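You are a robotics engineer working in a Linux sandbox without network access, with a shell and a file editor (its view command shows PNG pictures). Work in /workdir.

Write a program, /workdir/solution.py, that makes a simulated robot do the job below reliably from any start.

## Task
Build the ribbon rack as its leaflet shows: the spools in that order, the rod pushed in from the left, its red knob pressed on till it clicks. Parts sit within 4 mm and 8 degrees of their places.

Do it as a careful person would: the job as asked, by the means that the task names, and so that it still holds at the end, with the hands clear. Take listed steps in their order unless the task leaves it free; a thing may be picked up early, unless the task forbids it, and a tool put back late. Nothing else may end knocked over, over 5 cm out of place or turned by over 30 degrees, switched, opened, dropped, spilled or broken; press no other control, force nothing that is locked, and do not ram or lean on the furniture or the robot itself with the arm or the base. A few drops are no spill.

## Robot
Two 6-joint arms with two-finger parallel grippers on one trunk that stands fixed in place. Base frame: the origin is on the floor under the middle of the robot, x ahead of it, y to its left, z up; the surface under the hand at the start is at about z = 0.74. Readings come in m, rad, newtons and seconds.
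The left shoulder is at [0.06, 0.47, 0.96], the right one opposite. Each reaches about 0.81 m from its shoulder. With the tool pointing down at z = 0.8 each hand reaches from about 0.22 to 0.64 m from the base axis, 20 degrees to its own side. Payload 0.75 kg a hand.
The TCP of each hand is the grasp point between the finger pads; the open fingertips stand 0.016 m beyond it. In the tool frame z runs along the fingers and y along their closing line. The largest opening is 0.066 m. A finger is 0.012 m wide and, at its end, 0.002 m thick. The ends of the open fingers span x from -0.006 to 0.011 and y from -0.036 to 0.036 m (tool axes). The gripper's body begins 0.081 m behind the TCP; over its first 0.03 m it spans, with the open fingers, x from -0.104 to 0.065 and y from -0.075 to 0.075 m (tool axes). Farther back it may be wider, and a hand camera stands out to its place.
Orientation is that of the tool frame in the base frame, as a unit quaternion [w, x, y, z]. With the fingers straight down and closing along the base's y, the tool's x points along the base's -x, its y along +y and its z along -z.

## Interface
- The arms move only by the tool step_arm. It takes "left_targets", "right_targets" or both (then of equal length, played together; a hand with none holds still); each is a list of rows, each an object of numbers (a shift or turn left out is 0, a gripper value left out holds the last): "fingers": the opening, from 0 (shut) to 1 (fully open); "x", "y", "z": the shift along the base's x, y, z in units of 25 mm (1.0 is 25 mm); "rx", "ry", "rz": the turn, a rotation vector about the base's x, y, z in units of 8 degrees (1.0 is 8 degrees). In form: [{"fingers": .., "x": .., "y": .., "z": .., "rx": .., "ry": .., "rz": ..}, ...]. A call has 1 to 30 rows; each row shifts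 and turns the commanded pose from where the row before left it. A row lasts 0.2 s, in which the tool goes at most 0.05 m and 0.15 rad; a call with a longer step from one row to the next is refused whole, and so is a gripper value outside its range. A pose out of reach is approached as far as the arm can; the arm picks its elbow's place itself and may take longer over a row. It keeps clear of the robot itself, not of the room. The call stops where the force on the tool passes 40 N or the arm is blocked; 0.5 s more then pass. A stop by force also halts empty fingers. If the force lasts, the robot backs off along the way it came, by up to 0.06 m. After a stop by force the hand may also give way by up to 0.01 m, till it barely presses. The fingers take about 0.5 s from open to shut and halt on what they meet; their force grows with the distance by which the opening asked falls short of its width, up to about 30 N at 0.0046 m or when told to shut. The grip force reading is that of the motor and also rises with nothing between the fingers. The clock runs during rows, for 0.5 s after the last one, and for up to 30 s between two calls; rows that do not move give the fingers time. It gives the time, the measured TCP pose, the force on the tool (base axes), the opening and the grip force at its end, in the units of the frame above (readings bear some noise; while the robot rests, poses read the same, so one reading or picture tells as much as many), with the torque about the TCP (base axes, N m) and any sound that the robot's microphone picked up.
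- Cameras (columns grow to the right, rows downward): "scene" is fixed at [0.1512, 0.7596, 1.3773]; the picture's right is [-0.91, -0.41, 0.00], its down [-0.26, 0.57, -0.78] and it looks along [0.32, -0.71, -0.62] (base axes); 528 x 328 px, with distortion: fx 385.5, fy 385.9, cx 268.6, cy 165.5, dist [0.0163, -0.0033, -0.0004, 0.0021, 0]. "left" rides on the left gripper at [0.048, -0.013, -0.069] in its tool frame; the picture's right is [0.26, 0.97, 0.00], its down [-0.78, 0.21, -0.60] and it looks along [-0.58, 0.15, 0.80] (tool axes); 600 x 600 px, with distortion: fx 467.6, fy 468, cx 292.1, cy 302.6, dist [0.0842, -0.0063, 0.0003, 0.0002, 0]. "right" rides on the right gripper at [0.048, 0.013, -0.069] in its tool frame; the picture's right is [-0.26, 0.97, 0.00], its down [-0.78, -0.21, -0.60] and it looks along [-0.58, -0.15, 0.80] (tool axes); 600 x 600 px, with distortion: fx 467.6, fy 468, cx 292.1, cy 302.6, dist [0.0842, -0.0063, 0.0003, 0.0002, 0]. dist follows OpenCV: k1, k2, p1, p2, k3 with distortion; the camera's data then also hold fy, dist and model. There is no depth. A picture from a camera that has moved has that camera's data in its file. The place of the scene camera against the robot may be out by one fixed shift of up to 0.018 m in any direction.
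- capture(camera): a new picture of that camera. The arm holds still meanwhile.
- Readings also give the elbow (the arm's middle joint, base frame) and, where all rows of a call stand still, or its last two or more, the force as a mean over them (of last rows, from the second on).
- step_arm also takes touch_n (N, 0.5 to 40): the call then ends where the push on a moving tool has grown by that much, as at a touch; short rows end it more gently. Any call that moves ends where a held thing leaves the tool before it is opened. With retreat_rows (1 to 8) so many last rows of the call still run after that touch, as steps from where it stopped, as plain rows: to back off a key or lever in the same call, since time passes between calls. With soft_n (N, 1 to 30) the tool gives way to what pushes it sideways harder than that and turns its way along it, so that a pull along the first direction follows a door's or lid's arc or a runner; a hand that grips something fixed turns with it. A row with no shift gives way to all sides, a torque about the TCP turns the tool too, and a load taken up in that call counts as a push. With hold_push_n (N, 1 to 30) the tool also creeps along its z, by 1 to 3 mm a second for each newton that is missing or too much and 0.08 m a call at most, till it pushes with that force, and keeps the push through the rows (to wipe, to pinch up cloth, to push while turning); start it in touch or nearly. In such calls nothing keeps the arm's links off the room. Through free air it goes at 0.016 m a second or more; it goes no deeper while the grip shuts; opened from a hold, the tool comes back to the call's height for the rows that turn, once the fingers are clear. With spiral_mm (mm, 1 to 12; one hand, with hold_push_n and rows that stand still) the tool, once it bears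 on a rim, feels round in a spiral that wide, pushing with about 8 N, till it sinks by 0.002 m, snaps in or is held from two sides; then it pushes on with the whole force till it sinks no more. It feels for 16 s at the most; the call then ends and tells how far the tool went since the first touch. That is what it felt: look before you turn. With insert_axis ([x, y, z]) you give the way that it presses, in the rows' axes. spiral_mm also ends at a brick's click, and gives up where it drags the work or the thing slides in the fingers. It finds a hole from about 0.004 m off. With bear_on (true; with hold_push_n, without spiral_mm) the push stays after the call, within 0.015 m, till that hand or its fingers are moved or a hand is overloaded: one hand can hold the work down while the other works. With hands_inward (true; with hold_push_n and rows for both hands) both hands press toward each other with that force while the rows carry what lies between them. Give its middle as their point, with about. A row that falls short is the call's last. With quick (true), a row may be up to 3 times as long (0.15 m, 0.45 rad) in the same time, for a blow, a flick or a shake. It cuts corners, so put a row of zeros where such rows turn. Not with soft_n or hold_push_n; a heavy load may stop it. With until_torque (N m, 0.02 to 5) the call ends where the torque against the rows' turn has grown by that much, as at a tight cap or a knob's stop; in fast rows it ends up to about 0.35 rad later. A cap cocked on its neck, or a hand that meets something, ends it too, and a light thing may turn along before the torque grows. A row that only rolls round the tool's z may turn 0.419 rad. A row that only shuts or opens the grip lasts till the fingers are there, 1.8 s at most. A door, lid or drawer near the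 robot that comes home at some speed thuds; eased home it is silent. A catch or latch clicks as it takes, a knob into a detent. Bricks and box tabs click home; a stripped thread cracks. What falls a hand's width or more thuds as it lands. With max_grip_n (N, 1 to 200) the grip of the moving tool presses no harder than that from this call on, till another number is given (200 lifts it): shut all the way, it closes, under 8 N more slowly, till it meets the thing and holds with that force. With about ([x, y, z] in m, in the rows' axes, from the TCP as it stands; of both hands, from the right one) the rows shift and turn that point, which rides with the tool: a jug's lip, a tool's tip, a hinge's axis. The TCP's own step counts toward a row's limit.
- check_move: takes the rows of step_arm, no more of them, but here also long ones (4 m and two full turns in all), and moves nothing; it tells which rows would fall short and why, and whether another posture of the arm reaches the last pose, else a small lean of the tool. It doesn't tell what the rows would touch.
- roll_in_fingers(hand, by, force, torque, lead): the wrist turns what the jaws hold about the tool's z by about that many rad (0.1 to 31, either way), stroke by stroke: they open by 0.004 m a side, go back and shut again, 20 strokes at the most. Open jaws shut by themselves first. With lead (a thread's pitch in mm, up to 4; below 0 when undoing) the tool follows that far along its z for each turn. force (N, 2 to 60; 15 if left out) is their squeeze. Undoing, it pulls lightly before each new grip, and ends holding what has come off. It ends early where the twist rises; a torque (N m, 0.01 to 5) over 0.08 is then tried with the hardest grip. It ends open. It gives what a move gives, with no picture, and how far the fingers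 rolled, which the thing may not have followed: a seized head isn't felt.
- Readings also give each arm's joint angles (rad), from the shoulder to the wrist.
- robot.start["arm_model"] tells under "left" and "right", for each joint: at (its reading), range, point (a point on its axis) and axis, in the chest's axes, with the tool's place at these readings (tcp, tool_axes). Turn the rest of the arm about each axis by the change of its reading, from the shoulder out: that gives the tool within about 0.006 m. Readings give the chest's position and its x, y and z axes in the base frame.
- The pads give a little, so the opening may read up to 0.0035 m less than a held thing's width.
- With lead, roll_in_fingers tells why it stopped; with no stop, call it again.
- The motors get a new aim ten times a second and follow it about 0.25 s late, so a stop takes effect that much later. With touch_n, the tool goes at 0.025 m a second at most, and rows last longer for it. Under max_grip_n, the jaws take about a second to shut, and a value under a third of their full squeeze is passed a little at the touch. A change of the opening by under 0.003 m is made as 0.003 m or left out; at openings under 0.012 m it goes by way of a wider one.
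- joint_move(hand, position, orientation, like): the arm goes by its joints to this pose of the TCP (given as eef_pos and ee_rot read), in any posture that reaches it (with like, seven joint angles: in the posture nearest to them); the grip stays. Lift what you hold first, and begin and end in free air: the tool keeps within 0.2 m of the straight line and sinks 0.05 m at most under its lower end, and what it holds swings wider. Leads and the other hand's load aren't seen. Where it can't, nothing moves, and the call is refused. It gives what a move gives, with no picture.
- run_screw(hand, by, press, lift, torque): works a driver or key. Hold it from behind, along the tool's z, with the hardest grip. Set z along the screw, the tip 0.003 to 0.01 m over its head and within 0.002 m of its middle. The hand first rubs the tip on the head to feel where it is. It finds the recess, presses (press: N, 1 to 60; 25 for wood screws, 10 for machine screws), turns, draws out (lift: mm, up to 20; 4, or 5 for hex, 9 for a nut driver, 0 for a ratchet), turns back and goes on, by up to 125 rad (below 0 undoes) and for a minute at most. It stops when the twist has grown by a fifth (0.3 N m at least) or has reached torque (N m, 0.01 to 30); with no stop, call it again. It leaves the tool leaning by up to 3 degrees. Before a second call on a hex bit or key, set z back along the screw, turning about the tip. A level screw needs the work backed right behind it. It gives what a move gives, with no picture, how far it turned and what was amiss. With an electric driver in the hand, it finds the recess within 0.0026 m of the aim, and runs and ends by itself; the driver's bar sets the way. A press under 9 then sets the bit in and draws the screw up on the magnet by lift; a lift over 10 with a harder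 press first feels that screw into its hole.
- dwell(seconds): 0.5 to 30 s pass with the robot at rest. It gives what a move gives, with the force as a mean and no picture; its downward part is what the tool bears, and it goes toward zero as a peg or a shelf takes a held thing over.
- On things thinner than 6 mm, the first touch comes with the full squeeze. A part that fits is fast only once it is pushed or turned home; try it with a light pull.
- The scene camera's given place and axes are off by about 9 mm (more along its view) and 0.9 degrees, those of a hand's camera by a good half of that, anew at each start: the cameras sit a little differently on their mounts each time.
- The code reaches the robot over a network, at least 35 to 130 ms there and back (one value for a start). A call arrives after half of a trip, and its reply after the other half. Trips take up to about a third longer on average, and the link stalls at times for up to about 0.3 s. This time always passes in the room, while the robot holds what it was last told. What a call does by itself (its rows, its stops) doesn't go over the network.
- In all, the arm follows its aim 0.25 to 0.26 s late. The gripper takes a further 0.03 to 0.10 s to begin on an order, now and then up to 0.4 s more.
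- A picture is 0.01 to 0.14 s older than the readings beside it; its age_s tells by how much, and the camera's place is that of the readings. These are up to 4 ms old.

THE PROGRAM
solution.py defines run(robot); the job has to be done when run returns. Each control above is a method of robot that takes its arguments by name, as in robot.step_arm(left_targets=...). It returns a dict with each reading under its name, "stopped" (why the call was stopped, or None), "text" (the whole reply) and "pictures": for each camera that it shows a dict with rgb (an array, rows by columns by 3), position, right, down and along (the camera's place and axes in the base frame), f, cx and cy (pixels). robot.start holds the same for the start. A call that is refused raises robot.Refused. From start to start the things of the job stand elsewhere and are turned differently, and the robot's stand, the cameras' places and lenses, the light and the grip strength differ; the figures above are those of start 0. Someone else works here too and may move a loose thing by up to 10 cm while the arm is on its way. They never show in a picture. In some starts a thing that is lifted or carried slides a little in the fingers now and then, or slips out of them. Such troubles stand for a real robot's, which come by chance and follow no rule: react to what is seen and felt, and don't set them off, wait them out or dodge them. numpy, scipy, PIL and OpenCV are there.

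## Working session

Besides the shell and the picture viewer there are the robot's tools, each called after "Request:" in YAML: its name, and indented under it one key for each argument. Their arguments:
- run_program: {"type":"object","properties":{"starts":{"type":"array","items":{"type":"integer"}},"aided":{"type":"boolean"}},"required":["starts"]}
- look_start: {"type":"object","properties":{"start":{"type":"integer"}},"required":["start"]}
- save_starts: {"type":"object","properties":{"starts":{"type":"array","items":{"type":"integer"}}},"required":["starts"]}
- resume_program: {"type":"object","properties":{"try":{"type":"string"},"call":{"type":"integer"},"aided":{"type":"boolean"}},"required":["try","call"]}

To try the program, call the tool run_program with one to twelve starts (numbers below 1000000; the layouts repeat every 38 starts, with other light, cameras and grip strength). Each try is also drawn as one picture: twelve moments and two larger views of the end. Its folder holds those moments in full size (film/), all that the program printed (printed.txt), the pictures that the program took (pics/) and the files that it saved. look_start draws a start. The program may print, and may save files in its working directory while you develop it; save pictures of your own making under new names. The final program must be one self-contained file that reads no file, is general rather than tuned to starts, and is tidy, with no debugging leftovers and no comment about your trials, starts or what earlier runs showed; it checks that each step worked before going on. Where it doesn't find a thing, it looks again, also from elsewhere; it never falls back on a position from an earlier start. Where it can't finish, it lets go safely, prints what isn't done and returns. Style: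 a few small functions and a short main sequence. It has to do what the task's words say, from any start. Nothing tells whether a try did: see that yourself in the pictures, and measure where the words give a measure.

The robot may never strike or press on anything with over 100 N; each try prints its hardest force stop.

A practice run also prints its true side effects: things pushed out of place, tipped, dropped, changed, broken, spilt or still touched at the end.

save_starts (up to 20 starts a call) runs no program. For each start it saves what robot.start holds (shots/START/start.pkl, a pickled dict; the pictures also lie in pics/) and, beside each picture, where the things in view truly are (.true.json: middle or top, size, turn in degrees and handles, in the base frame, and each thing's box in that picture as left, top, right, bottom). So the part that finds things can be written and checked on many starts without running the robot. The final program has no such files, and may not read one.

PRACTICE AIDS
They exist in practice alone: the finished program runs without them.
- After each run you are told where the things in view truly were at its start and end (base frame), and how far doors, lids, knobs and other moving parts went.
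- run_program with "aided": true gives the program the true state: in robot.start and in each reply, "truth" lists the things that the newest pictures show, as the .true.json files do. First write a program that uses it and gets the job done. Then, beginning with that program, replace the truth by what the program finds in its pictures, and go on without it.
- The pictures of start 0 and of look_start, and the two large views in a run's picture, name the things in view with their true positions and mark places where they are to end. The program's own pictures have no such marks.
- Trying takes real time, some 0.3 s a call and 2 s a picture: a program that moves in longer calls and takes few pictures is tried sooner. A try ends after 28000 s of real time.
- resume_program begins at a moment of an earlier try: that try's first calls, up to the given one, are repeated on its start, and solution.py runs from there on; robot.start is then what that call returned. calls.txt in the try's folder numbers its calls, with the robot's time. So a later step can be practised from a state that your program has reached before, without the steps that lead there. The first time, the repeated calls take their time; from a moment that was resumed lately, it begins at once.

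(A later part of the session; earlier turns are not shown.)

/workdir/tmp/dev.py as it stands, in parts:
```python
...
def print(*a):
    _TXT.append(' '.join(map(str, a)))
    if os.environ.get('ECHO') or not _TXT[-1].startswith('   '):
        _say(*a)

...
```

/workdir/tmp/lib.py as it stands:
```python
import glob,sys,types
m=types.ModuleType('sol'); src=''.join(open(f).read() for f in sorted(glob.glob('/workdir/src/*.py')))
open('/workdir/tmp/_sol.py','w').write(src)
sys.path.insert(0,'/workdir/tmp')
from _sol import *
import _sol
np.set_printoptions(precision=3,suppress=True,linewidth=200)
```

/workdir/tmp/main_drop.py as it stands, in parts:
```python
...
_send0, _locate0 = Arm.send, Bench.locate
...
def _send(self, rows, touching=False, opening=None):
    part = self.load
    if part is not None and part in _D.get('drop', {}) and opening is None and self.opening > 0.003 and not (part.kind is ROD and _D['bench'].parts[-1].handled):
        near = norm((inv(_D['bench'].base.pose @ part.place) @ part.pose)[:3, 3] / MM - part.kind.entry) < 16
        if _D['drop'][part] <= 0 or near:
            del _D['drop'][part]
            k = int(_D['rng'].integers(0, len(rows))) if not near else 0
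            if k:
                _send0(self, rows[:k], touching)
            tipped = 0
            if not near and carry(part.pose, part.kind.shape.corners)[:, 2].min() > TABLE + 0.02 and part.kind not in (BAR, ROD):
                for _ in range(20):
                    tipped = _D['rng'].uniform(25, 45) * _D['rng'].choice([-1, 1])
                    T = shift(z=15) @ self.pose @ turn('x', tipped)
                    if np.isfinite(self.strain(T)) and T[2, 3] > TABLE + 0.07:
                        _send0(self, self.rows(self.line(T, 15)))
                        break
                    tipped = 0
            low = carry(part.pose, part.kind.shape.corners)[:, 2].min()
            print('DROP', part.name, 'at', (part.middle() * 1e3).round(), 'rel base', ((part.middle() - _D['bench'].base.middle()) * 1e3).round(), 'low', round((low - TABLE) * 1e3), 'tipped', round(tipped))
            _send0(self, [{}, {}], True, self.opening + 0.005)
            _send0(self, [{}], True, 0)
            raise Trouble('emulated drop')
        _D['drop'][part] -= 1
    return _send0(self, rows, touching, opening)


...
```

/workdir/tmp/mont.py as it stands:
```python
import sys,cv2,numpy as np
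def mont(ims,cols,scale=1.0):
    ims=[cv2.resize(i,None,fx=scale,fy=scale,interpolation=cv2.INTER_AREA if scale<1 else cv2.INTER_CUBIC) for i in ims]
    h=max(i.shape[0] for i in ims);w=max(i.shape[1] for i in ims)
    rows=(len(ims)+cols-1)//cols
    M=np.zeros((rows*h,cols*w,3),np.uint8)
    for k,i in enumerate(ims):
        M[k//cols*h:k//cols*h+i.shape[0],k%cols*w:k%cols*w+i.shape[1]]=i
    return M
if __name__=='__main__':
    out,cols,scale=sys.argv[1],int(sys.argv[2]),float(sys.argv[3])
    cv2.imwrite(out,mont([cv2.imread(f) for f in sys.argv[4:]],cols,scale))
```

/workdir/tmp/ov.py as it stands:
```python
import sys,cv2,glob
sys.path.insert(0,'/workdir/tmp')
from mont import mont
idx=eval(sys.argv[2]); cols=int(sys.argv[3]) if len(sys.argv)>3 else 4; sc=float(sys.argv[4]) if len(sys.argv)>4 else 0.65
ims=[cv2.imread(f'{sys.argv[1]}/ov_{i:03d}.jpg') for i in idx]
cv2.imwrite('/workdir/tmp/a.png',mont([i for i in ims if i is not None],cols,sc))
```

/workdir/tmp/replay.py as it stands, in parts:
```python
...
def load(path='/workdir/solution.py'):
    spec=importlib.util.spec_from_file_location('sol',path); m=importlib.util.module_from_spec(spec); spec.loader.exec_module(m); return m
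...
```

View /workdir/runs/028_start1090/film.png

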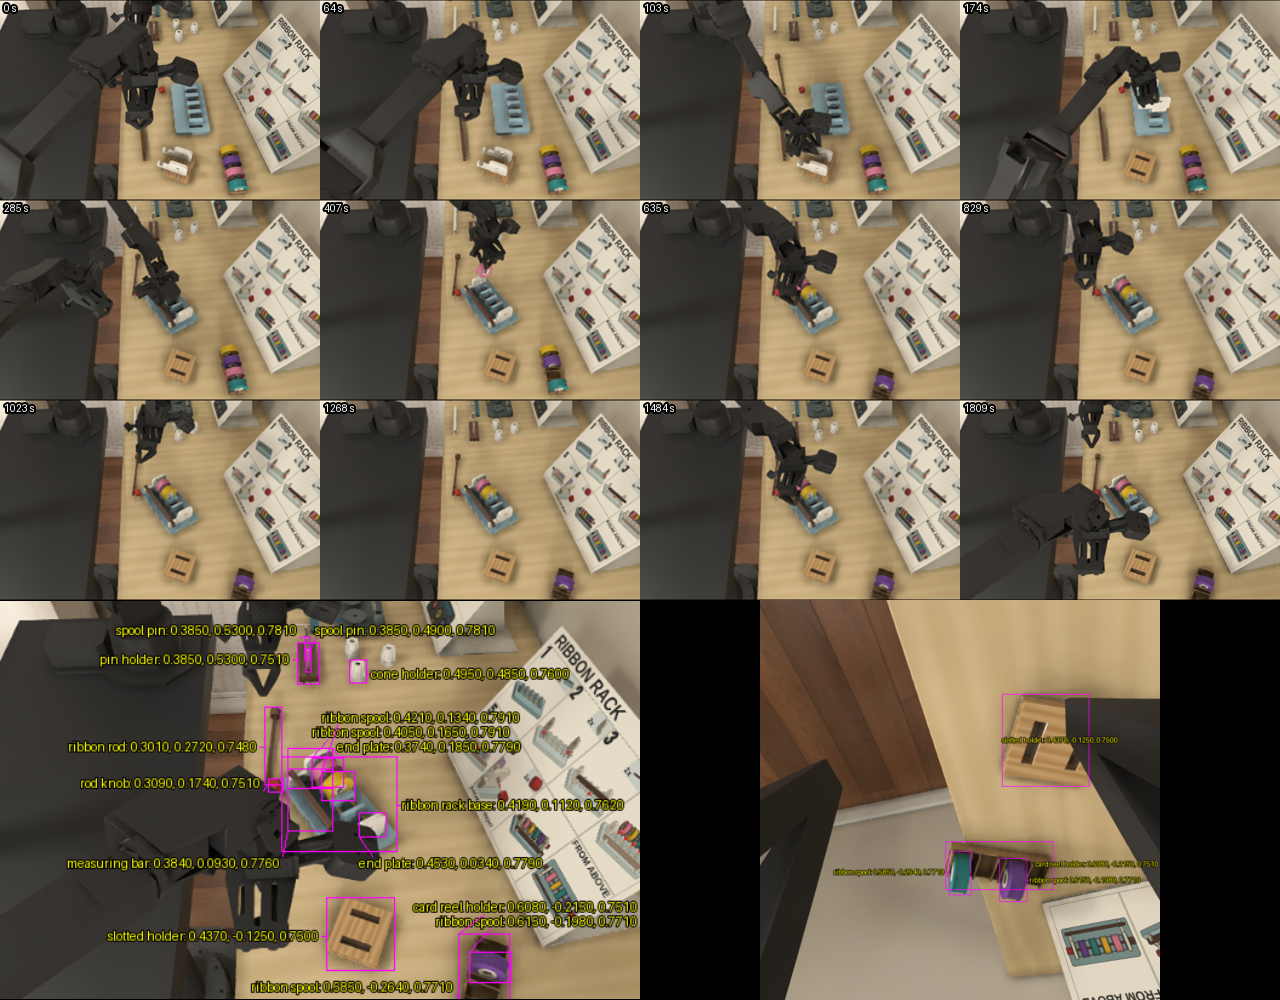

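```bash
cd /workdir; sed -n 385,424p runs/028_start1090/log.txt | cut -c1-200; cat tmp/cl.py; python3 - <<'EOF'
import pickle, numpy as np
np.set_printoptions(precision=3, suppress=True, linewidth=200)
L=pickle.load(open('runs/028_start1090/log.pkl','rb'))
for i in range(295,303):
    n,kw,r=L[i]
    print(i,n,{k:(len(v) if isinstance(v,list) else v) for k,v in kw.items()}, np.array(r.get('right_eef_pos',0)), np.array(r.get('right_joint angles',0)), r.get('right_force'), r.get('right_opening'), r.get('clock'))
for i in (298,299):
  for row in L[i][1].get('right_targets',[])[:12]: print(i, np.array(list(row.values())))
print(L[299][2]['text'])
EOF
```

```text
   == locate #274 t=438 yellow spool
   jolt purple spool
   ov62 #277 r purple spool     ok m 1.00 d 0.82 sh 0.83 su 0 step [-1.3 -2.3  0.2  0.   0.   1.2] at [ 590.2 -137.7  769.8] yaw 90.0 ERR [-3.8 -6.7 -1.2] (yaw -177.0 tilt 90)
   ov62 #277 r yellow spool     ok m 0.77 d 0.70 sh 0.75 su 0 step [-0.1 -0.   0.2 -0.6 -0.  -0. ] at [ 590.  -101.7  770.6] yaw 90.2 ERR [-4.  -6.7 -0.4] (yaw -177.0 tilt 90)
   leg yellow spool right 7.1 False
   == grasp #277 t=446 right yellow spool w 0.02 tcp [ 581. -101.  795.] yaw 1 tilt 30 lean -1
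   ov63 #279 r yellow spool     ok m 0.92 d 0.90 sh 0.63 su 1 step [ 0.9  1.4 -1.9  0.1  0.1 -0.3] at [591.5 -99.9 770.3] yaw 89.9 ERR [-2.5 -4.9 -0.7] (yaw -177.0 tilt 90)
   ov64 #281 r yellow spool     ok m 0.79 d 0.88 sh 0.69 su 0 step [ 1.   0.1 -0.5  0.   0.1  0.1] at [592.6 -99.5 770.2] yaw 90.1 ERR [-1.4 -4.5 -0.8] (yaw -177.0 tilt 90)
   feed [-22.1  -1.1  25.4]
   feed [-11.3   0.2  29.6]
   feed [-9.9  1.7 30.1]
   feed [-11.1   1.4  28. ]
   feed [-12.1   0.7  24.6]
   feed [-13.1   0.1  22.3]
   feed [-12.4   1.1  20. ]
   feed [-12.8   0.9  17. ]
   feed [-12.1  -3.   11.3]
   feed [-7.1  0.7 12.2]
   feed [-5.8  0.5 10.1]
   feed [-5.6 -0.8  5.6]
   feed [-1.3  0.4  6.4]
   feed [0.3 1.3 7. ]
   feed [-1.3  0.6  2. ]
   gripped 0.0195 [ 3.  -0.3  0.3  0.5  0.5  0.4]
   == put #298 t=469 right yellow spool tcp [407. 122. 811.] yaw 27 tilt 44 lean 0
!! 299 step_arm stopped in row 5 (right hand): the force on the tool passed its limit at 40 N (the readings are from after the stop); the commanded pose is now the measured one ['stops so far: 1, the 
Trouble: the right arm stopped: stopped in row 5 (right hand): the force on the tool passed its limit at 40 N (the readings are from after the stop); the commanded pose is now the measured one
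   == recover #299 t=471 
   == set_down #301 t=472 right yellow spool tcp [339.  18. 792.] yaw 60 tilt 10 lean -0
   ov65 #303 r base             ok m 1.00 d 0.86 sh 0.27 su 0 step [ 0.1  0.9  1.5  0.2 -0.1  0.1] at [419.  108.  762.1] yaw 116.9 ERR [ 0.  -4.   0.1] (yaw -62.0 tilt 0)
   ov65 #303 r measuring bar    ok m 1.00 d 1.00 sh 0.16 su 0 step [ 0.1 -0.1  0.1 -0.1 -0.3  0.2] at [385.   90.  774.7] yaw 116.8 ERR [ 1.  -3.  -1.3] (yaw -63.0 tilt 0)
   ov65 #303 r pink spool       ok m 0.95 d 0.84 sh 0.25 su 0 step [ 0.1 -0.2  0.  -0.1  0.  -0.1] at [405.5 160.8 791.5] yaw 116.7 ERR [ 0.5 -4.2  0.5] (yaw -152.0 tilt 90)
   ov65 #303 r yellow spool     ok m 0.89 d 0.95 sh 0.82 su 1 step [-1.   0.1  0.   0.9 -0.  -0. ] at [340.5  22.4 800.8] yaw 149.8 ERR [-0.5 -3.6 -0.2] (yaw -122.0 tilt 91)
   down [ 1.4  0.6 -0.1]
   ov66 #310 r base             ok m 1.00 d 0.87 sh 0.70 su 0 step [ 0.  -0.4 -0.   0.   0.1  0.1] at [419.2 107.9 762.1] yaw 117.0 ERR [ 0.2 -4.1  0.1] (yaw -62.0 tilt 0)
   ov66 #310 r left end plate   ok m 0.97 d 0.95 sh 0.45 su 0 step [ 0.3 -0.1 -0.1 -0.  -0.3  0.3] at [375.1 180.7 779. ] yaw 117.9 ERR [ 1.1 -4.3 -0. ] (yaw -62.0 tilt 0)
   ov66 #310 r right end plate  ok m 0.95 d 0.90 sh 0.49 su 0 step [0.1 0.1 0.2 0.5 0.  0.2] at [452.6  29.1 778.7] yaw 117.4 ERR [-0.4 -4.9 -0.3] (yaw -62.0 tilt 0)
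   ov66 #310 r measuring bar    ok m 0.99 d 0.96 sh 0.78 su 0 step [ 0.   0.1  0.1 -0.1 -0.6 -0.3] at [385.1  89.9 774.7] yaw 116.7 ERR [ 1.1 -3.1 -1.3] (yaw -63.0 tilt 0)
   ov66 #310 r pink spool       ok m 0.94 d 0.79 sh 0.81 su 0 step [-0.2 -0.   0.  -0.  -0.  -0.1] at [405.5 160.5 791.6] yaw 116.7 ERR [ 0.5 -4.5  0.6] (yaw -152.0 tilt 90)
   ov66 #310 r yellow spool     ok m 0.84 d 0.85 sh 1.00 su 0 step [-1.3  1.1 -0.1  0.1  0.   0.1] at [341.1  20.5 766.5] yaw -29.9 ERR [-0.9 -3.5 -0.5] (yaw -119.0 tilt 90)
from lib import *
import pickle
from mont import mont
PAL=np.array([(150,200,220),(40,130,230),(20,50,110),(255,255,255),(0,0,0),(230,180,120),(130,130,0),(160,40,110),(200,150,255),(0,220,255),(0,0,220)],np.uint8)
def pair(p):
    v=View(p); return [v.rgb[::-1,::-1,::-1],PAL[v.classes][::-1,::-1]]
if __name__=='__main__':
    import sys
    from replay import dec
    ims=[]
    if sys.argv[1]=='shots':
        for s,h in eval(sys.argv[2]): ims+=pair(pickle.load(open(f'/workdir/shots/{s}/start.pkl','rb'))['pictures'][h])
    else:
        L=pickle.load(open(sys.argv[1]+'/log.pkl','rb'))
        for i in eval(sys.argv[2]): ims+=pair(list(dec(L[i][2])['pictures'].values())[0])
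    cv2.imwrite('/workdir/tmp/b.png',mont(ims,4,float(sys.argv[3]) if len(sys.argv)>3 else 0.65))
295 step_arm {'right_targets': 1} [ 0.581 -0.095  0.798] [ 0.716  0.972  0.     0.969 -0.415  0.822  0.953] [13.9, 11.0, -4.6] 0.028 464.9
296 step_arm {'right_targets': 1} [ 0.58  -0.096  0.794] [ 0.716  0.976  0.     0.97  -0.417  0.826  0.955] [-8.9, -6.9, 2.7] 0.028 465.7
297 step_arm {'right_targets': 1} [ 0.58  -0.096  0.794] [ 0.716  0.981  0.     0.96  -0.412  0.836  0.955] [-12.1, -9.7, 1.2] 0.0195 466.6
298 step_arm {'right_targets': 7} [ 0.581 -0.095  0.82 ] [ 0.716  0.953  0.     0.92  -0.384  0.906  0.918] [1.8, 1.8, -4.6] 0.0195 468.6
299 step_arm {'right_targets': 16} [ 0.671 -0.194  0.844] [ 0.501  1.183  0.     0.367 -0.272  1.244  0.782] [-1.0, -0.6, -0.1] 0.0195 470.7
300 step_arm {'left_targets': 1} [ 0.668 -0.196  0.834] [ 0.501  1.159  0.     0.447 -0.278  1.199  0.792] [12.2, 6.3, -3.4] 0.0195 471.4
301 step_arm {'right_targets': 1} [ 0.668 -0.196  0.834] [ 0.501  1.159  0.     0.447 -0.278  1.199  0.792] [8.9, 4.4, -3.7] 0.0195 472.2
302 step_arm {'right_targets': 28} [0.338 0.025 0.83 ] [1.049 0.756 0.    1.197 0.037 0.986 0.   ] [1.5, 1.1, 2.9] 0.0195 478.7
298 [ 0.075  0.098  0.661  0.076 -0.06  -0.071]
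298 [-0.021  0.011  0.141 -0.014  0.015  0.051]
298 [ 0.055  0.05   0.368  0.038 -0.043  0.003]
298 [-0.01  -0.007  0.3    0.    -0.     0.004]
298 [-0.009 -0.006  0.25   0.    -0.     0.003]
298 [-0.005 -0.003  0.15   0.    -0.     0.002]
298 [-0.002 -0.001  0.05   0.    -0.     0.001]
299 [ 1.046 -1.264 -0.366 -0.051  0.258 -0.474]
299 [ 1.046 -1.264 -0.366 -0.051  0.258 -0.474]
299 [ 1.046 -1.264 -0.366 -0.051  0.258 -0.474]
299 [ 1.046 -1.264 -0.366 -0.051  0.258 -0.474]
299 [ 1.046 -1.264 -0.366 -0.051  0.258 -0.474]
299 [ 1.046 -1.264 -0.366 -0.051  0.258 -0.474]
299 [ 1.046 -1.264 -0.366 -0.051  0.258 -0.474]
299 [ 0.004 -0.011  0.053  0.224 -0.02   0.12 ]
299 [ 0.011 -0.021  0.089  0.373 -0.036  0.2  ]
299 [ 0.019 -0.028  0.108  0.445 -0.046  0.24 ]
299 [ 0.025 -0.034  0.109  0.441 -0.049  0.237]
299 [ 0.032 -0.041  0.107  0.436 -0.051  0.234]
clock: 470.7
left_eef_pos: [0.3056, 0.4653, 0.9911]
left_ee_rot: [-0.007, -0.02, 1.0, 0.014]
left_force: [3.5, 0.0, 1.0]
left_ft_torque: [0.0, 0.06, 0.0]
left_opening: 0.066
left_grasp_force: 0.0
left_joint angles: [0.04, -0.333, 0.0, 2.149, -0.026, 1.346, 0.086]
left_elbow: [0.0179, 0.4717, 1.2629]
right_eef_pos: [0.6706, -0.1942, 0.8437]
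right_ee_rot: [0.218, 0.117, 0.969, -0.005]
right_force: [-1.0, -0.6, -0.1]
right_ft_torque: [0.02, 0.1, -0.01]
right_opening: 0.0195
right_grasp_force: 33.3
right_joint angles: [0.501, 1.183, 0.0, 0.367, -0.272, 1.244, 0.782]
right_elbow: [0.3231, -0.3258, 1.018]
right hand out of reach, approached as far as the arm can: row 4 (row 4: joint 2 at its end (1 is at the shoulder); short by 0.033 m and 0.052 rad)
right joints allow a turn about the tool's z of: [2.269, -3.84]
chest position: [-0.0, 0.0001, 0.96]
chest axes: [[1.0, 0.0, 0.0], [0.0, 1.0, 0.0], [0.0, 0.0, 1.0]]
stops so far: 1, the hardest at 40 N
stopped in row 5 (right hand): the force on the tool passed its limit at 40 N (the readings are from after the stop); the commanded pose is now the measured one
```

```bash
cd /workdir; python3 - <<'EOF'
s=open('tmp/main_drop.py').read()
s=s.replace("""            if k:
                _send0(self, rows[:k], touching)
""","""            _send0(self, rows[:k] or [{}], False)
""")
open('tmp/main_drop.py','w').write(s)
import pickle, numpy as np, glob
for run in sorted(glob.glob('runs/028_*')):
    L=pickle.load(open(run+'/log.pkl','rb'))
    out=[]
    for i,(n,kw,r) in enumerate(L):
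        for k in ('left_targets','right_targets'):
            rows=kw.get(k) or []
            if len(rows)>3 and rows[0]==rows[1]==rows[2] and np.linalg.norm([rows[0].get(c,0) for c in 'xyz'])>1: out.append(i)
    print(run,out)
EOF
grep -n -E "DROP|!!|not seen" runs/028_start1086/log.txt runs/028_start1098/log.txt| cut -c1-170 | head -20; grep -n -A14 "DROP" runs/028_start1072/log.txt | cut -c1-190 | head -50
```

```text
runs/028_start1064 []
runs/028_start1067 []
runs/028_start1072 []
runs/028_start1074 []
runs/028_start1078 []
runs/028_start1086 []
runs/028_start1090 [299]
runs/028_start1095 []
runs/028_start1097 []
runs/028_start1098 []
runs/028_start1099 []
runs/028_start1100 []
runs/028_start1086/log.txt:197:DROP measuring bar at [404. -60. 801.] rel base [-43.  -2.  38.] low 51 tipped 0
runs/028_start1086/log.txt:438:DROP yellow spool at [457. -22. 846.] rel base [10. 36. 83.] low 78 tipped -29
runs/028_start1086/log.txt:559:The right end plate was not seen in its place.
runs/028_start1086/log.txt:585:DROP teal spool at [ 598. -287.  904.] rel base [ 150. -230.  141.] low 136 tipped -30
runs/028_start1086/log.txt:586:!! 434 step_arm None ['heard: thud']
runs/028_start1086/log.txt:606:The right end plate was not seen in its place.
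runs/028_start1086/log.txt:639:!! 481 step_arm None []
runs/028_start1086/log.txt:745:The right end plate was not seen in its place.
runs/028_start1086/log.txt:848:The right end plate was not seen in its place.
runs/028_start1086/log.txt:1053:The right end plate was not seen in its place.
runs/028_start1086/log.txt:1211:!! 792 step_arm None ['heard: snap']
runs/028_start1086/log.txt:1245:The right end plate was not seen in its place.
runs/028_start1098/log.txt:281:DROP measuring bar at [406.  90. 842.] rel base [-39.   0.  79.] low 93 tipped 0
runs/028_start1098/log.txt:625:The left end plate was not seen in its place.
runs/028_start1098/log.txt:626:The right end plate was not seen in its place.
runs/028_start1098/log.txt:627:The measuring bar was not seen in its place.
runs/028_start1098/log.txt:819:!! 572 step_arm None []
runs/028_start1098/log.txt:841:The left end plate was not seen in its place.
runs/028_start1098/log.txt:842:The right end plate was not seen in its place.
runs/028_start1098/log.txt:945:The right end plate was not seen in its place.
84:DROP left end plate at [388.  52. 836.] rel base [ -9. 104.  73.] low 66 tipped -43
85-Trouble: emulated drop
86-   == recover #49 t=136 
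87-   == locate #55 t=143 left end plate
88-   ov14 #58 l base             ok m 0.67 d 0.84 sh 0.53 su 1 step [-0.  -1.1  2.2 -0.  -0.1  0.1] at [397.1 -52.4 762. ] yaw 90.5 ERR [ 4.1  2.6 -0. ] (yaw -90.0 tilt 0)
89-   ov14 #58 l knob             NO m 0.00 d 0.27 sh 0.19 su 0 step [ 0.3 -0.1  0.1 -0.  -0.   0. ] at [413.7 147.6 751.1] yaw -125.7 ERR [-2.3 -1.4  0.1] (yaw 112.0 tilt 90)
90-   ov15 #60 l base             ok m 1.00 d 0.81 sh 0.66 su 0 step [-0.4 -0.3 -0.2  0.  -0.1 -0.1] at [397.1 -52.3 762. ] yaw 90.5 ERR [4.1 2.7 0. ] (yaw -90.0 tilt 0)
91-   ov15 #60 l measuring bar    ok m 0.73 d 0.93 sh 0.79 su 1 step [ 0.4 -2.3 -0.2 -0.  -0.4 -0.3] at [225.8 137.6 749. ] yaw 101.7 ERR [-41.2 282.6   0. ] (yaw -68.0 tilt 0)
92-   ov15 #60 l rod              NO m 0.44 d 0.41 sh 0.48 su 0 step [ 2.2  0.1 -0.  -0.  -0.  -1.9] at [ 273.2 -137.3  747.7] yaw 114.8 ERR [  51.2 -275.3   -0.3] (yaw 102.0 tilt 92)
93-   jolt knob
94-   ov15 #60 l knob             ok m 0.75 d 0.67 sh 1.00 su 3 step [-1.5 -5.1  0.5 -0.2  0.  -9.7] at [416.7 149.9 751.1] yaw -135.4 ERR [0.7 0.9 0.1] (yaw 112.0 tilt 90)
95-   ov15 #60 l left end plate   ok m 0.92 d 0.79 sh 0.98 su 0 step [-0.   0.  -0.  -0.1  0.   0. ] at [375.4 102.8 744.8] yaw 23.9 ERR [ 1.4  1.8 -0.2] (yaw 27.0 tilt 90)
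96-   ov16 #62 l base             ok m 0.64 d 0.84 sh 0.31 su 1 step [ 0.2 -0.6  0.8 -0.   0.1  0.2] at [397.  -52.5 762. ] yaw 90.5 ERR [ 4.   2.5 -0. ] (yaw -90.0 tilt 0)
97-   ov16 #62 l knob             ok m 0.83 d 0.74 sh 1.00 su 2 step [ 0.8 -1.4 -0.3 -0.1  0.1 -2.3] at [417.3 151.5 751.1] yaw -137.8 ERR [1.3 2.5 0.1] (yaw 112.0 tilt 90)
98-   ov17 #64 l base             ok m 0.91 d 0.79 sh 0.40 su 1 step [-1.  -0.8  0.1 -0.   0.  -0.1] at [396.5 -52.3 762. ] yaw 90.6 ERR [3.5 2.7 0. ] (yaw -90.0 tilt 0)
```

```bash
cd /workdir; sed -n 96,135p runs/028_start1072/log.txt | grep -v " base  " | cut -c1-190; python3 tmp/ov.py runs/028_start1072 "range(14,22)" 4 0.6; echo; sed -n 438,560p runs/028_start1086/log.txt | grep -E "==|right end plate|lies|jolt|down|Trouble|gripped" | cut -c1-190
```

```text
   ov16 #62 l knob             ok m 0.83 d 0.74 sh 1.00 su 2 step [ 0.8 -1.4 -0.3 -0.1  0.1 -2.3] at [417.3 151.5 751.1] yaw -137.8 ERR [1.3 2.5 0.1] (yaw 112.0 tilt 90)
   ov17 #64 l measuring bar    ok m 0.81 d 0.89 sh 1.00 su 1 step [ 0.8 -0.9  0.3 -0.   0.3  0.4] at [226.5 136.7 749. ] yaw 102.1 ERR [-40.5 281.7   0. ] (yaw -68.0 tilt 0)
   ov17 #64 l rod              NO m 0.52 d 0.45 sh 0.28 su 1 step [ 5.2  2.6 -0.2  0.  -0.  -0.5] at [ 273.1 -137.4  747.7] yaw 114.8 ERR [  51.1 -275.4   -0.3] (yaw 102.0 tilt 92)
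   ov17 #64 l knob             ok m 0.83 d 0.71 sh 1.00 su 0 step [-0.3  0.1 -0.1 -0.   0.  -0.3] at [417.8 151.3 751.1] yaw -138.1 ERR [1.8 2.3 0.1] (yaw 112.0 tilt 90)
   ov18 #66 l measuring bar    NO m 0.52 d 0.72 sh 0.57 su 1 step [-0.2  2.4 -0.2 -0.   0.   0.2] at [226.6 136.7 749. ] yaw 102.1 ERR [-40.4 281.7   0. ] (yaw -68.0 tilt 0)
   ov18 #66 l yellow spool     ok m 0.91 d 0.97 sh 0.59 su 1 step [ 1.   0.1  0.1 -0.1  0.   0. ] at [ 451.  -197.   770.8] yaw 98.7 ERR [ 4.   3.  -0.2] (yaw -172.0 tilt 90)
   ov18 #66 l rod              ok m 0.73 d 0.68 sh 1.00 su 2 step [ 5.  -9.7  0.4 -0.   0.  -2.5] at [ 277.9 -145.7  747.7] yaw 112.2 ERR [  55.9 -283.7   -0.3] (yaw 102.0 tilt 92)
   ov18 #66 l knob             ok m 0.96 d 0.75 sh 1.00 su 1 step [ 0.2  0.6  0.   0.  -0.  -0.1] at [417.4 151.  751.1] yaw -138.2 ERR [1.4 2.  0.1] (yaw 112.0 tilt 90)
   ov19 #69 r measuring bar    ok m 0.56 d 0.76 sh 1.00 su 0 step [-0.1 -1.2 -0.3 -0.1 -0.  -0.9] at [226.3 135.5 749. ] yaw 101.2 ERR [-40.7 280.5  -0. ] (yaw -68.0 tilt 0)
   ov19 #69 r yellow spool     ok m 0.92 d 0.97 sh 0.34 su 0 step [-0.   0.1  0.  -0.  -0.  -0. ] at [ 450.7 -197.1  770.8] yaw 98.6 ERR [ 3.7  2.9 -0.2] (yaw -172.0 tilt 90)
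   ov19 #69 r rod              ok m 0.74 d 0.73 sh 1.00 su 3 step [-4.9 -2.9 -0.1 -0.  -0.   1.2] at [ 276.1 -149.3  747.7] yaw 113.3 ERR [  54.1 -287.3   -0.3] (yaw 102.0 tilt 92)
   ov19 #69 r knob             ok m 0.77 d 0.62 sh 1.00 su 0 step [-0.3 -0.2 -0.  -0.  -0.  -0.2] at [417.2 150.9 751.2] yaw -138.4 ERR [1.2 1.9 0.2] (yaw 112.0 tilt 90)
   ov19 #69 r left end plate   ok m 0.93 d 0.89 sh 0.93 su 0 step [ 1.4  1.7  1.1  0.3  0.1 -0.3] at [376.6 104.6 743.7] yaw 91.3 ERR [ 2.6  3.6 -1.3] (yaw 27.0 tilt 90)
   ov20 #72 l measuring bar    NO m 0.80 d 1.00 sh 0.04 su 1 step [-2.1 -0.1  0.2  0.   0.   0.6] at [226.3 135.5 749. ] yaw 101.2 ERR [-40.7 280.5  -0. ] (yaw -68.0 tilt 0)
   ov20 #72 l knob             ok m 0.76 d 0.69 sh 1.00 su 0 step [-0.1 -0.1  0.2 -0.1  0.  -0.1] at [417.3 150.8 751.2] yaw -138.4 ERR [1.3 1.8 0.2] (yaw 112.0 tilt 90)
   ov21 #74 l measuring bar    ok m 0.78 d 0.88 sh 1.00 su 1 step [ 0.2  0.6  0.3 -0.   0.3  0.8] at [226.6 136.1 749. ] yaw 102.1 ERR [-40.4 281.1   0. ] (yaw -68.0 tilt 0)
   ov21 #74 l rod              NO m 0.49 d 0.36 sh 0.21 su 1 step [ 4.7  0.2 -0.2  0.  -0.  -0.2] at [ 276.4 -149.4  747.7] yaw 113.3 ERR [  54.4 -287.4   -0.3] (yaw 102.0 tilt 92)
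   ov21 #74 l knob             ok m 0.80 d 0.73 sh 1.00 su 0 step [-0.2 -0.1 -0.1 -0.   0.  -0.2] at [417.7 150.8 751.2] yaw -138.5 ERR [1.7 1.8 0.2] (yaw 112.0 tilt 90)
   ov22 #76 l measuring bar    NO m 0.48 d 0.64 sh 0.60 su 1 step [ 0.1  3.  -0.2  0.  -0.   0.2] at [226.5 136.  749. ] yaw 102.1 ERR [-40.5 281.    0. ] (yaw -68.0 tilt 0)
   ov22 #76 l yellow spool     ok m 0.91 d 0.97 sh 0.62 su 0 step [ 0.2  0.   0.1 -0.1  0.  -0. ] at [ 451.  -197.2  770.9] yaw 98.6 ERR [ 4.   2.8 -0.1] (yaw -172.0 tilt 90)
   ov22 #76 l rod              ok m 0.77 d 0.70 sh 1.00 su 1 step [ 4.6  2.3 -0.2 -0.  -0.  -1.1] at [ 278.  -146.3  747.7] yaw 112.2 ERR [  56.  -284.3   -0.3] (yaw 102.0 tilt 92)
   ov22 #76 l knob             ok m 0.94 d 0.74 sh 1.00 su 1 step [ 0.2  0.4 -0.   0.  -0.   0. ] at [417.5 150.7 751.3] yaw -138.6 ERR [1.5 1.7 0.3] (yaw 112.0 tilt 90)
   ov23 #79 r measuring bar    NO m 0.53 d 0.73 sh 1.00 su 0 step [ 0.2 -0.4 -0.1  0.  -0.  -1. ] at [226.3 136.  749. ] yaw 102.1 ERR [-40.7 281.    0. ] (yaw -68.0 tilt 0)
   ov23 #79 r yellow spool     ok m 0.94 d 1.00 sh 0.38 su 0 step [-0.   0.1  0.  -0.1 -0.  -0. ] at [ 450.9 -197.2  770.9] yaw 98.5 ERR [ 3.9  2.8 -0.1] (yaw -172.0 tilt 90)
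   ov23 #79 r rod              ok m 0.73 d 0.69 sh 1.00 su 3 step [-4.6 -3.  -0.1 -0.  -0.   1.2] at [ 276.5 -149.8  747.6] yaw 113.3 ERR [  54.5 -287.8   -0.4] (yaw 102.0 tilt 92)
   ov23 #79 r knob             ok m 0.76 d 0.61 sh 1.00 su 0 step [-0.2 -0.2  0.1 -0.  -0.  -0.1] at [417.3 150.7 751.3] yaw -138.6 ERR [1.3 1.7 0.3] (yaw 112.0 tilt 90)
   ov23 #79 r left end plate   ok m 0.91 d 0.87 sh 0.92 su 0 step [ 2.   2.5  1.7  0.4  0.2 -0.5] at [376.9 104.7 743.2] yaw 88.0 ERR [ 2.9  3.7 -1.8] (yaw 27.0 tilt 90)
   ov23 #79 r rod              ok m 0.98 d 0.94 sh 1.00 su 0 step [-0.   0.   0.5  0.2  0.  -0. ] at [223.5 138.8 747.5] yaw 101.9 ERR [ 1.5  0.8 -0.5] (yaw 102.0 tilt 92)
   ov23 #79 r measuring bar    ok m 0.82 d 0.66 sh 1.00 su 0 step [ 0.1 -0.2 -0.   0.  -0.   0. ] at [ 275. -143.  749.] yaw 112.9 ERR [8. 2. 0.] (yaw -68.0 tilt 0)
   ov24 #82 l rod              ok m 0.63 d 0.63 sh 0.14 su 1 step [ 2.9  0.2 -0.2 -0.  -0.   0. ] at [226.2 139.6 747.5] yaw 101.9 ERR [ 4.2  1.6 -0.5] (yaw 102.0 tilt 92)
   ov24 #82 l knob             ok m 0.84 d 0.86 sh 1.00 su 2 step [ 0.7 -0.3  0.4 -0.1 -0.  -0.1] at [417.5 150.7 751.2] yaw -138.7 ERR [1.5 1.7 0.2] (yaw 112.0 tilt 90)

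Trouble: emulated drop
   == recover #327 t=521 
   == set_down #330 t=527 right yellow spool tcp [340.  20. 797.] yaw 60 tilt 10 lean -0
   jolt yellow spool
   down [-0.2 -0.6 -0.1]
   == verify #339 t=543 
   lies left end plate [-0.2 -0.4  0.3  0.2  0.6  0.3]
   lies measuring bar [-0.9 -0.7 -3.8  1.9 -2.5 -0.8]
   == locate #340 t=543 yellow spool
   == grasp #342 t=547 right yellow spool w 0.02 tcp [342.  23. 793.] yaw 60 tilt 10 lean 0
   gripped 0.0195 [-0.   0.4  0.2 -0.1  0.3  0.4]
   == put #364 t=569 right yellow spool tcp [458. -41. 817.] yaw -2 tilt 15 lean 0
   ov76 #367 l right end plate  NO m 0.00 d 0.17 sh 0.49 su 1 step [ 0.1 -0.7  1.6  0.9 -0.2  0. ] at [ 439.4 -143.4  778.2] yaw 88.4 ERR [156.4 -47.4   3.2] (yaw -121.0 tilt 0)
   ov77 #368 r right end plate  NO m 0.00 d 0.02 sh 0.16 su 0 step [-0. -0.  0.  0. -0. -0.] at [ 439.5 -143.3  778.2] yaw 88.4 ERR [156.5 -47.3   3.2] (yaw -121.0 tilt 0)
   ov78 #370 l right end plate  NO m 0.00 d 0.14 sh 0.43 su 0 step [-0.3 -0.3  0.2 -0.1  1.2  1.4] at [ 439.3 -143.7  778.2] yaw 88.3 ERR [156.3 -47.7   3.2] (yaw -121.0 tilt 0)
   ov80 #389 l right end plate  NO m 0.00 d 0.23 sh 0.16 su 0 step [-0.4 -0.7  0.6 -0.1  0.7  1. ] at [ 439.9 -142.6  778.2] yaw 88.3 ERR [156.9 -46.6   3.2] (yaw -121.0 tilt 0)
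   down [2.2 1.  1.6] 1.6
   == verify #394 t=604 
   lies left end plate [-0.3 -0.3  0.1  0.4  0.7 -0.1]
   ov82 #395 l right end plate  NO m 0.00 d 0.20 sh 0.51 su 1 step [ 0.4 -0.7  2.1  0.9 -0.3  0.1] at [ 439.7 -142.5  778.2] yaw 88.3 ERR [156.7 -46.5   3.2] (yaw -121.0 tilt 0)
   lies measuring bar [-1.  -1.  -3.9  1.8 -3.  -1.1]
   lies pink spool [-0.1 -0.4  0.4 -0.5 -0.  -0.3]
   lies yellow spool [ 0.3  0.2  0.3 -0.9  0.  -0.3]
   ov83 #396 r right end plate  NO m 0.00 d 0.08 sh 0.18 su 0 step [ 0.3 -1.1  1.1  0.5 -0.1  0.3] at [ 439.6 -142.3  778.2] yaw 88.3 ERR [156.6 -46.3   3.2] (yaw -121.0 tilt 0)
   ov84 #399 r right end plate  NO m 0.00 d 0.22 sh 0.30 su 1 step [ 0.   1.7 -1.1 -1.  -0.2  0.4] at [ 439.6 -142.5  778.2] yaw 88.3 ERR [156.6 -46.5   3.2] (yaw -121.0 tilt 0)
   ov85 #402 l right end plate  NO m 0.00 d 0.10 sh 0.52 su 1 step [-0.5  0.6 -1.   0.9 -1.9 -1.7] at [ 439.4 -142.   778.2] yaw 88.3 ERR [156.4 -46.    3.2] (yaw -121.0 tilt 0)
   ov86 #405 r right end plate  NO m 0.00 d 0.37 sh 0.62 su 0 step [-0.7 -1.  -0.3  0.9 -0.3  0.2] at [ 439.4 -142.   778.2] yaw 88.3 ERR [156.4 -46.    3.2] (yaw -121.0 tilt 0)
   ov87 #407 r right end plate  NO m 0.00 d 0.08 sh 0.46 su 0 step [ 0.7 -0.5  0.9 -0.6  0.9  1.7] at [ 439.5 -142.1  778.2] yaw 88.4 ERR [156.5 -46.1   3.2] (yaw -121.0 tilt 0)
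The right end plate was not seen in its place.
   == locate #407 t=636 teal spool
```

View /workdir/tmp/a.png

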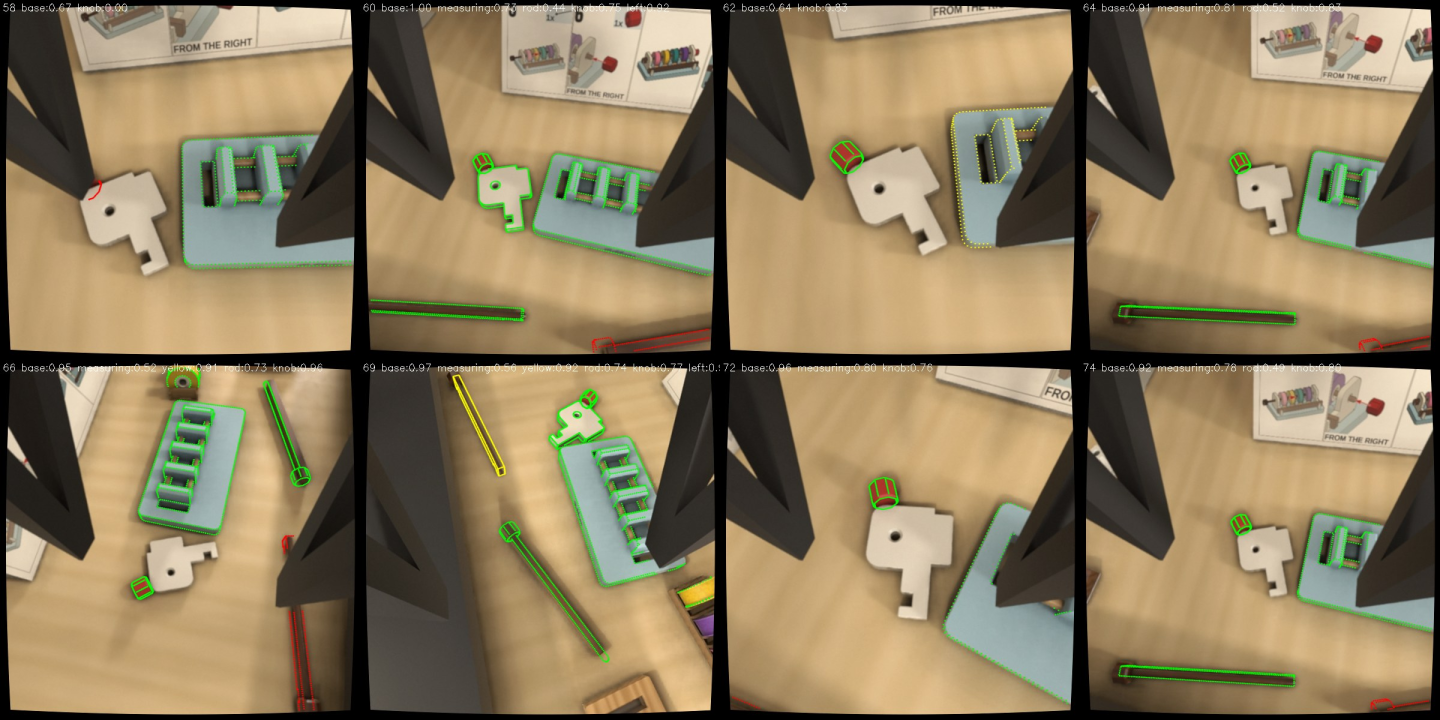

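```bash
cd /workdir; cat tmp/replay.py; cat tmp/lib.py; cat tmp/cc.py | head -40; sed -n 281,640p runs/028_start1098/log.txt | grep -E "==|lies|jolt|down|Trouble|gripped|not seen|rim" | cut -c1-170
```

```text
"""replay.py RUN [solution]: runs the program on the recorded replies, in /workdir/tmp/rp"""
import sys,pickle,cv2,os,glob,importlib.util,numpy as np
class Refused(Exception): pass
class End(BaseException): pass
def dec(r):
    r=dict(r); r['pictures']={c:{**p,'rgb':cv2.imdecode(p['rgb'],1)} for c,p in r.get('pictures',{}).items()}; return r
class R:
    Refused=Refused
    def __init__(s,L): s.L=L; s.i=0; s.start=dec(L[0][2])
    def __getattr__(s,name):
        def call(**kw):
            if name=='capture':
                j=s.i+1
                while j<len(s.L) and s.L[j][0]!='capture': j+=1
                if j>=len(s.L): raise End()
                if s.L[j][1]!=kw: print('CAMERA MISMATCH at',j); raise End()
                s.i=j; return dec(s.L[j][2])
            if s.i+1>=len(s.L): raise End()
            if s.L[s.i+1][0]=='capture':
                j=s.i
                while s.L[j][0]=='capture': j-=1
                return dec(s.L[j][2])
            s.i+=1; return dec(s.L[s.i][2])
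        return call
def load(path='/workdir/solution.py'):
    spec=importlib.util.spec_from_file_location('sol',path); m=importlib.util.module_from_spec(spec); spec.loader.exec_module(m); return m
if __name__=='__main__':
    L=pickle.load(open(sys.argv[1]+'/log.pkl','rb'))
    m=load(*map(os.path.abspath,sys.argv[2:3]))
    os.makedirs('/workdir/tmp/rp',exist_ok=True); os.chdir('/workdir/tmp/rp')
    for f in glob.glob('ov_*'): os.remove(f)
    try: m.run(R(L))
    except End: print('end of log')
import glob,sys,types
m=types.ModuleType('sol'); src=''.join(open(f).read() for f in sorted(glob.glob('/workdir/src/*.py')))
open('/workdir/tmp/_sol.py','w').write(src)
sys.path.insert(0,'/workdir/tmp')
from _sol import *
import _sol
np.set_printoptions(precision=3,suppress=True,linewidth=200)
from lib import *
import pickle,sys
P=np.array([(0,0,0),(-104,0,-95),(65,0,-70),(0,75,-90),(0,-75,-90),(0,0,-200)])*MM
for run in sys.argv[1:]:
    L=pickle.load(open(run+'/log.pkl','rb')); out=[]
    for i,(n,kw,r) in enumerate(L):
        if 'left_eef_pos' not in r: continue
        T=[pose(np.array(r[s+'_eef_pos']),Rotation.from_quat(np.roll(r[s+'_ee_rot'],-1)).as_matrix()) for s in SIDES]
        a,b=[carry(t,P) for t in T]
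        out.append((norm(a[:,None]-b[None],axis=-1).min(),i))
    out.sort(); sel=[]
    for d,i in out:
        if all(abs(i-j)>35 for _,j in sel): sel.append((round(d*1e3),i))
    print(run[5:],sel[:4])
Trouble: emulated drop
   == recover #238 t=370 
   == verify #244 t=378 
   lies right end plate [ 0.3 -0.3 -0.1 -0.2  0.6 -0.3]
   == locate #245 t=378 measuring bar
   == grasp #260 t=573 left measuring bar w 0.01 tcp [406. 100. 782.] yaw 87 tilt -5 lean -18
   gripped 0.0092 [ 2.2  0.4 -1.2  0.6  0.2  0.6]
   == put #285 t=630 left measuring bar tcp [405.  92. 788.] yaw -91 tilt 20 lean -0
   jolt measuring bar
   jolt base
   jolt measuring bar
   down [2.3 3.  9.2] 26.4
on rim measuring bar [2.3 3.  9.2]
   jolt measuring bar
   down [2.3 0.2 8.6] 24.2
on rim measuring bar [2.3 0.2 8.6]
   jolt measuring bar
   down [2.8 3.2 9.5] 27.0
on rim measuring bar [2.8 3.2 9.5]
   jolt measuring bar
   down [-5.7  9.2  5.6] 12.1
on rim measuring bar [-5.7  9.2  5.6]
   down [-10.4  17.1   3.2] 3.3
   down [-10.3  17.5   3.5] 4.8
   == verify #410 t=741 
   == locate #411 t=741 base
   jolt yellow spool
Trouble: the base was not found
   == recover #428 t=795 
   == verify #430 t=801 
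   jolt right end plate
   lies right end plate [ 0.4  0.6  5.8  1.1 -8.6  1. ]
   jolt measuring bar
   lies measuring bar [-10.   -1.3  -1.1  -3.5  -4.1   1.7]
   lies right end plate [  0.6  -0.4  10.    0.5 -10.7   1.2]
   lies measuring bar [-11.6  -3.8  -4.3  -0.8  -7.6   2.2]
   lies right end plate [  0.4  -1.3  10.6  -0.1 -11.3   1. ]
   lies measuring bar [-12.7  -2.6  -3.8  -1.6  -5.5   1.8]
   lies right end plate [  0.1   0.   11.5  -0.2 -11.    0.9]
   lies measuring bar [-12.8  -2.6  -3.6  -2.   -4.2   1.9]
   lies right end plate [  0.1  -0.4  11.5  -0.1 -11.3   1. ]
   lies measuring bar [-12.8  -2.8  -4.1  -2.6  -3.1   1.7]
The left end plate was not seen in its place.
The right end plate was not seen in its place.
The measuring bar was not seen in its place.
   == grasp #441 t=828 left measuring bar w 0.01 tcp [394.  88. 784.] yaw -88 tilt 18 lean 3
   jolt measuring bar
```

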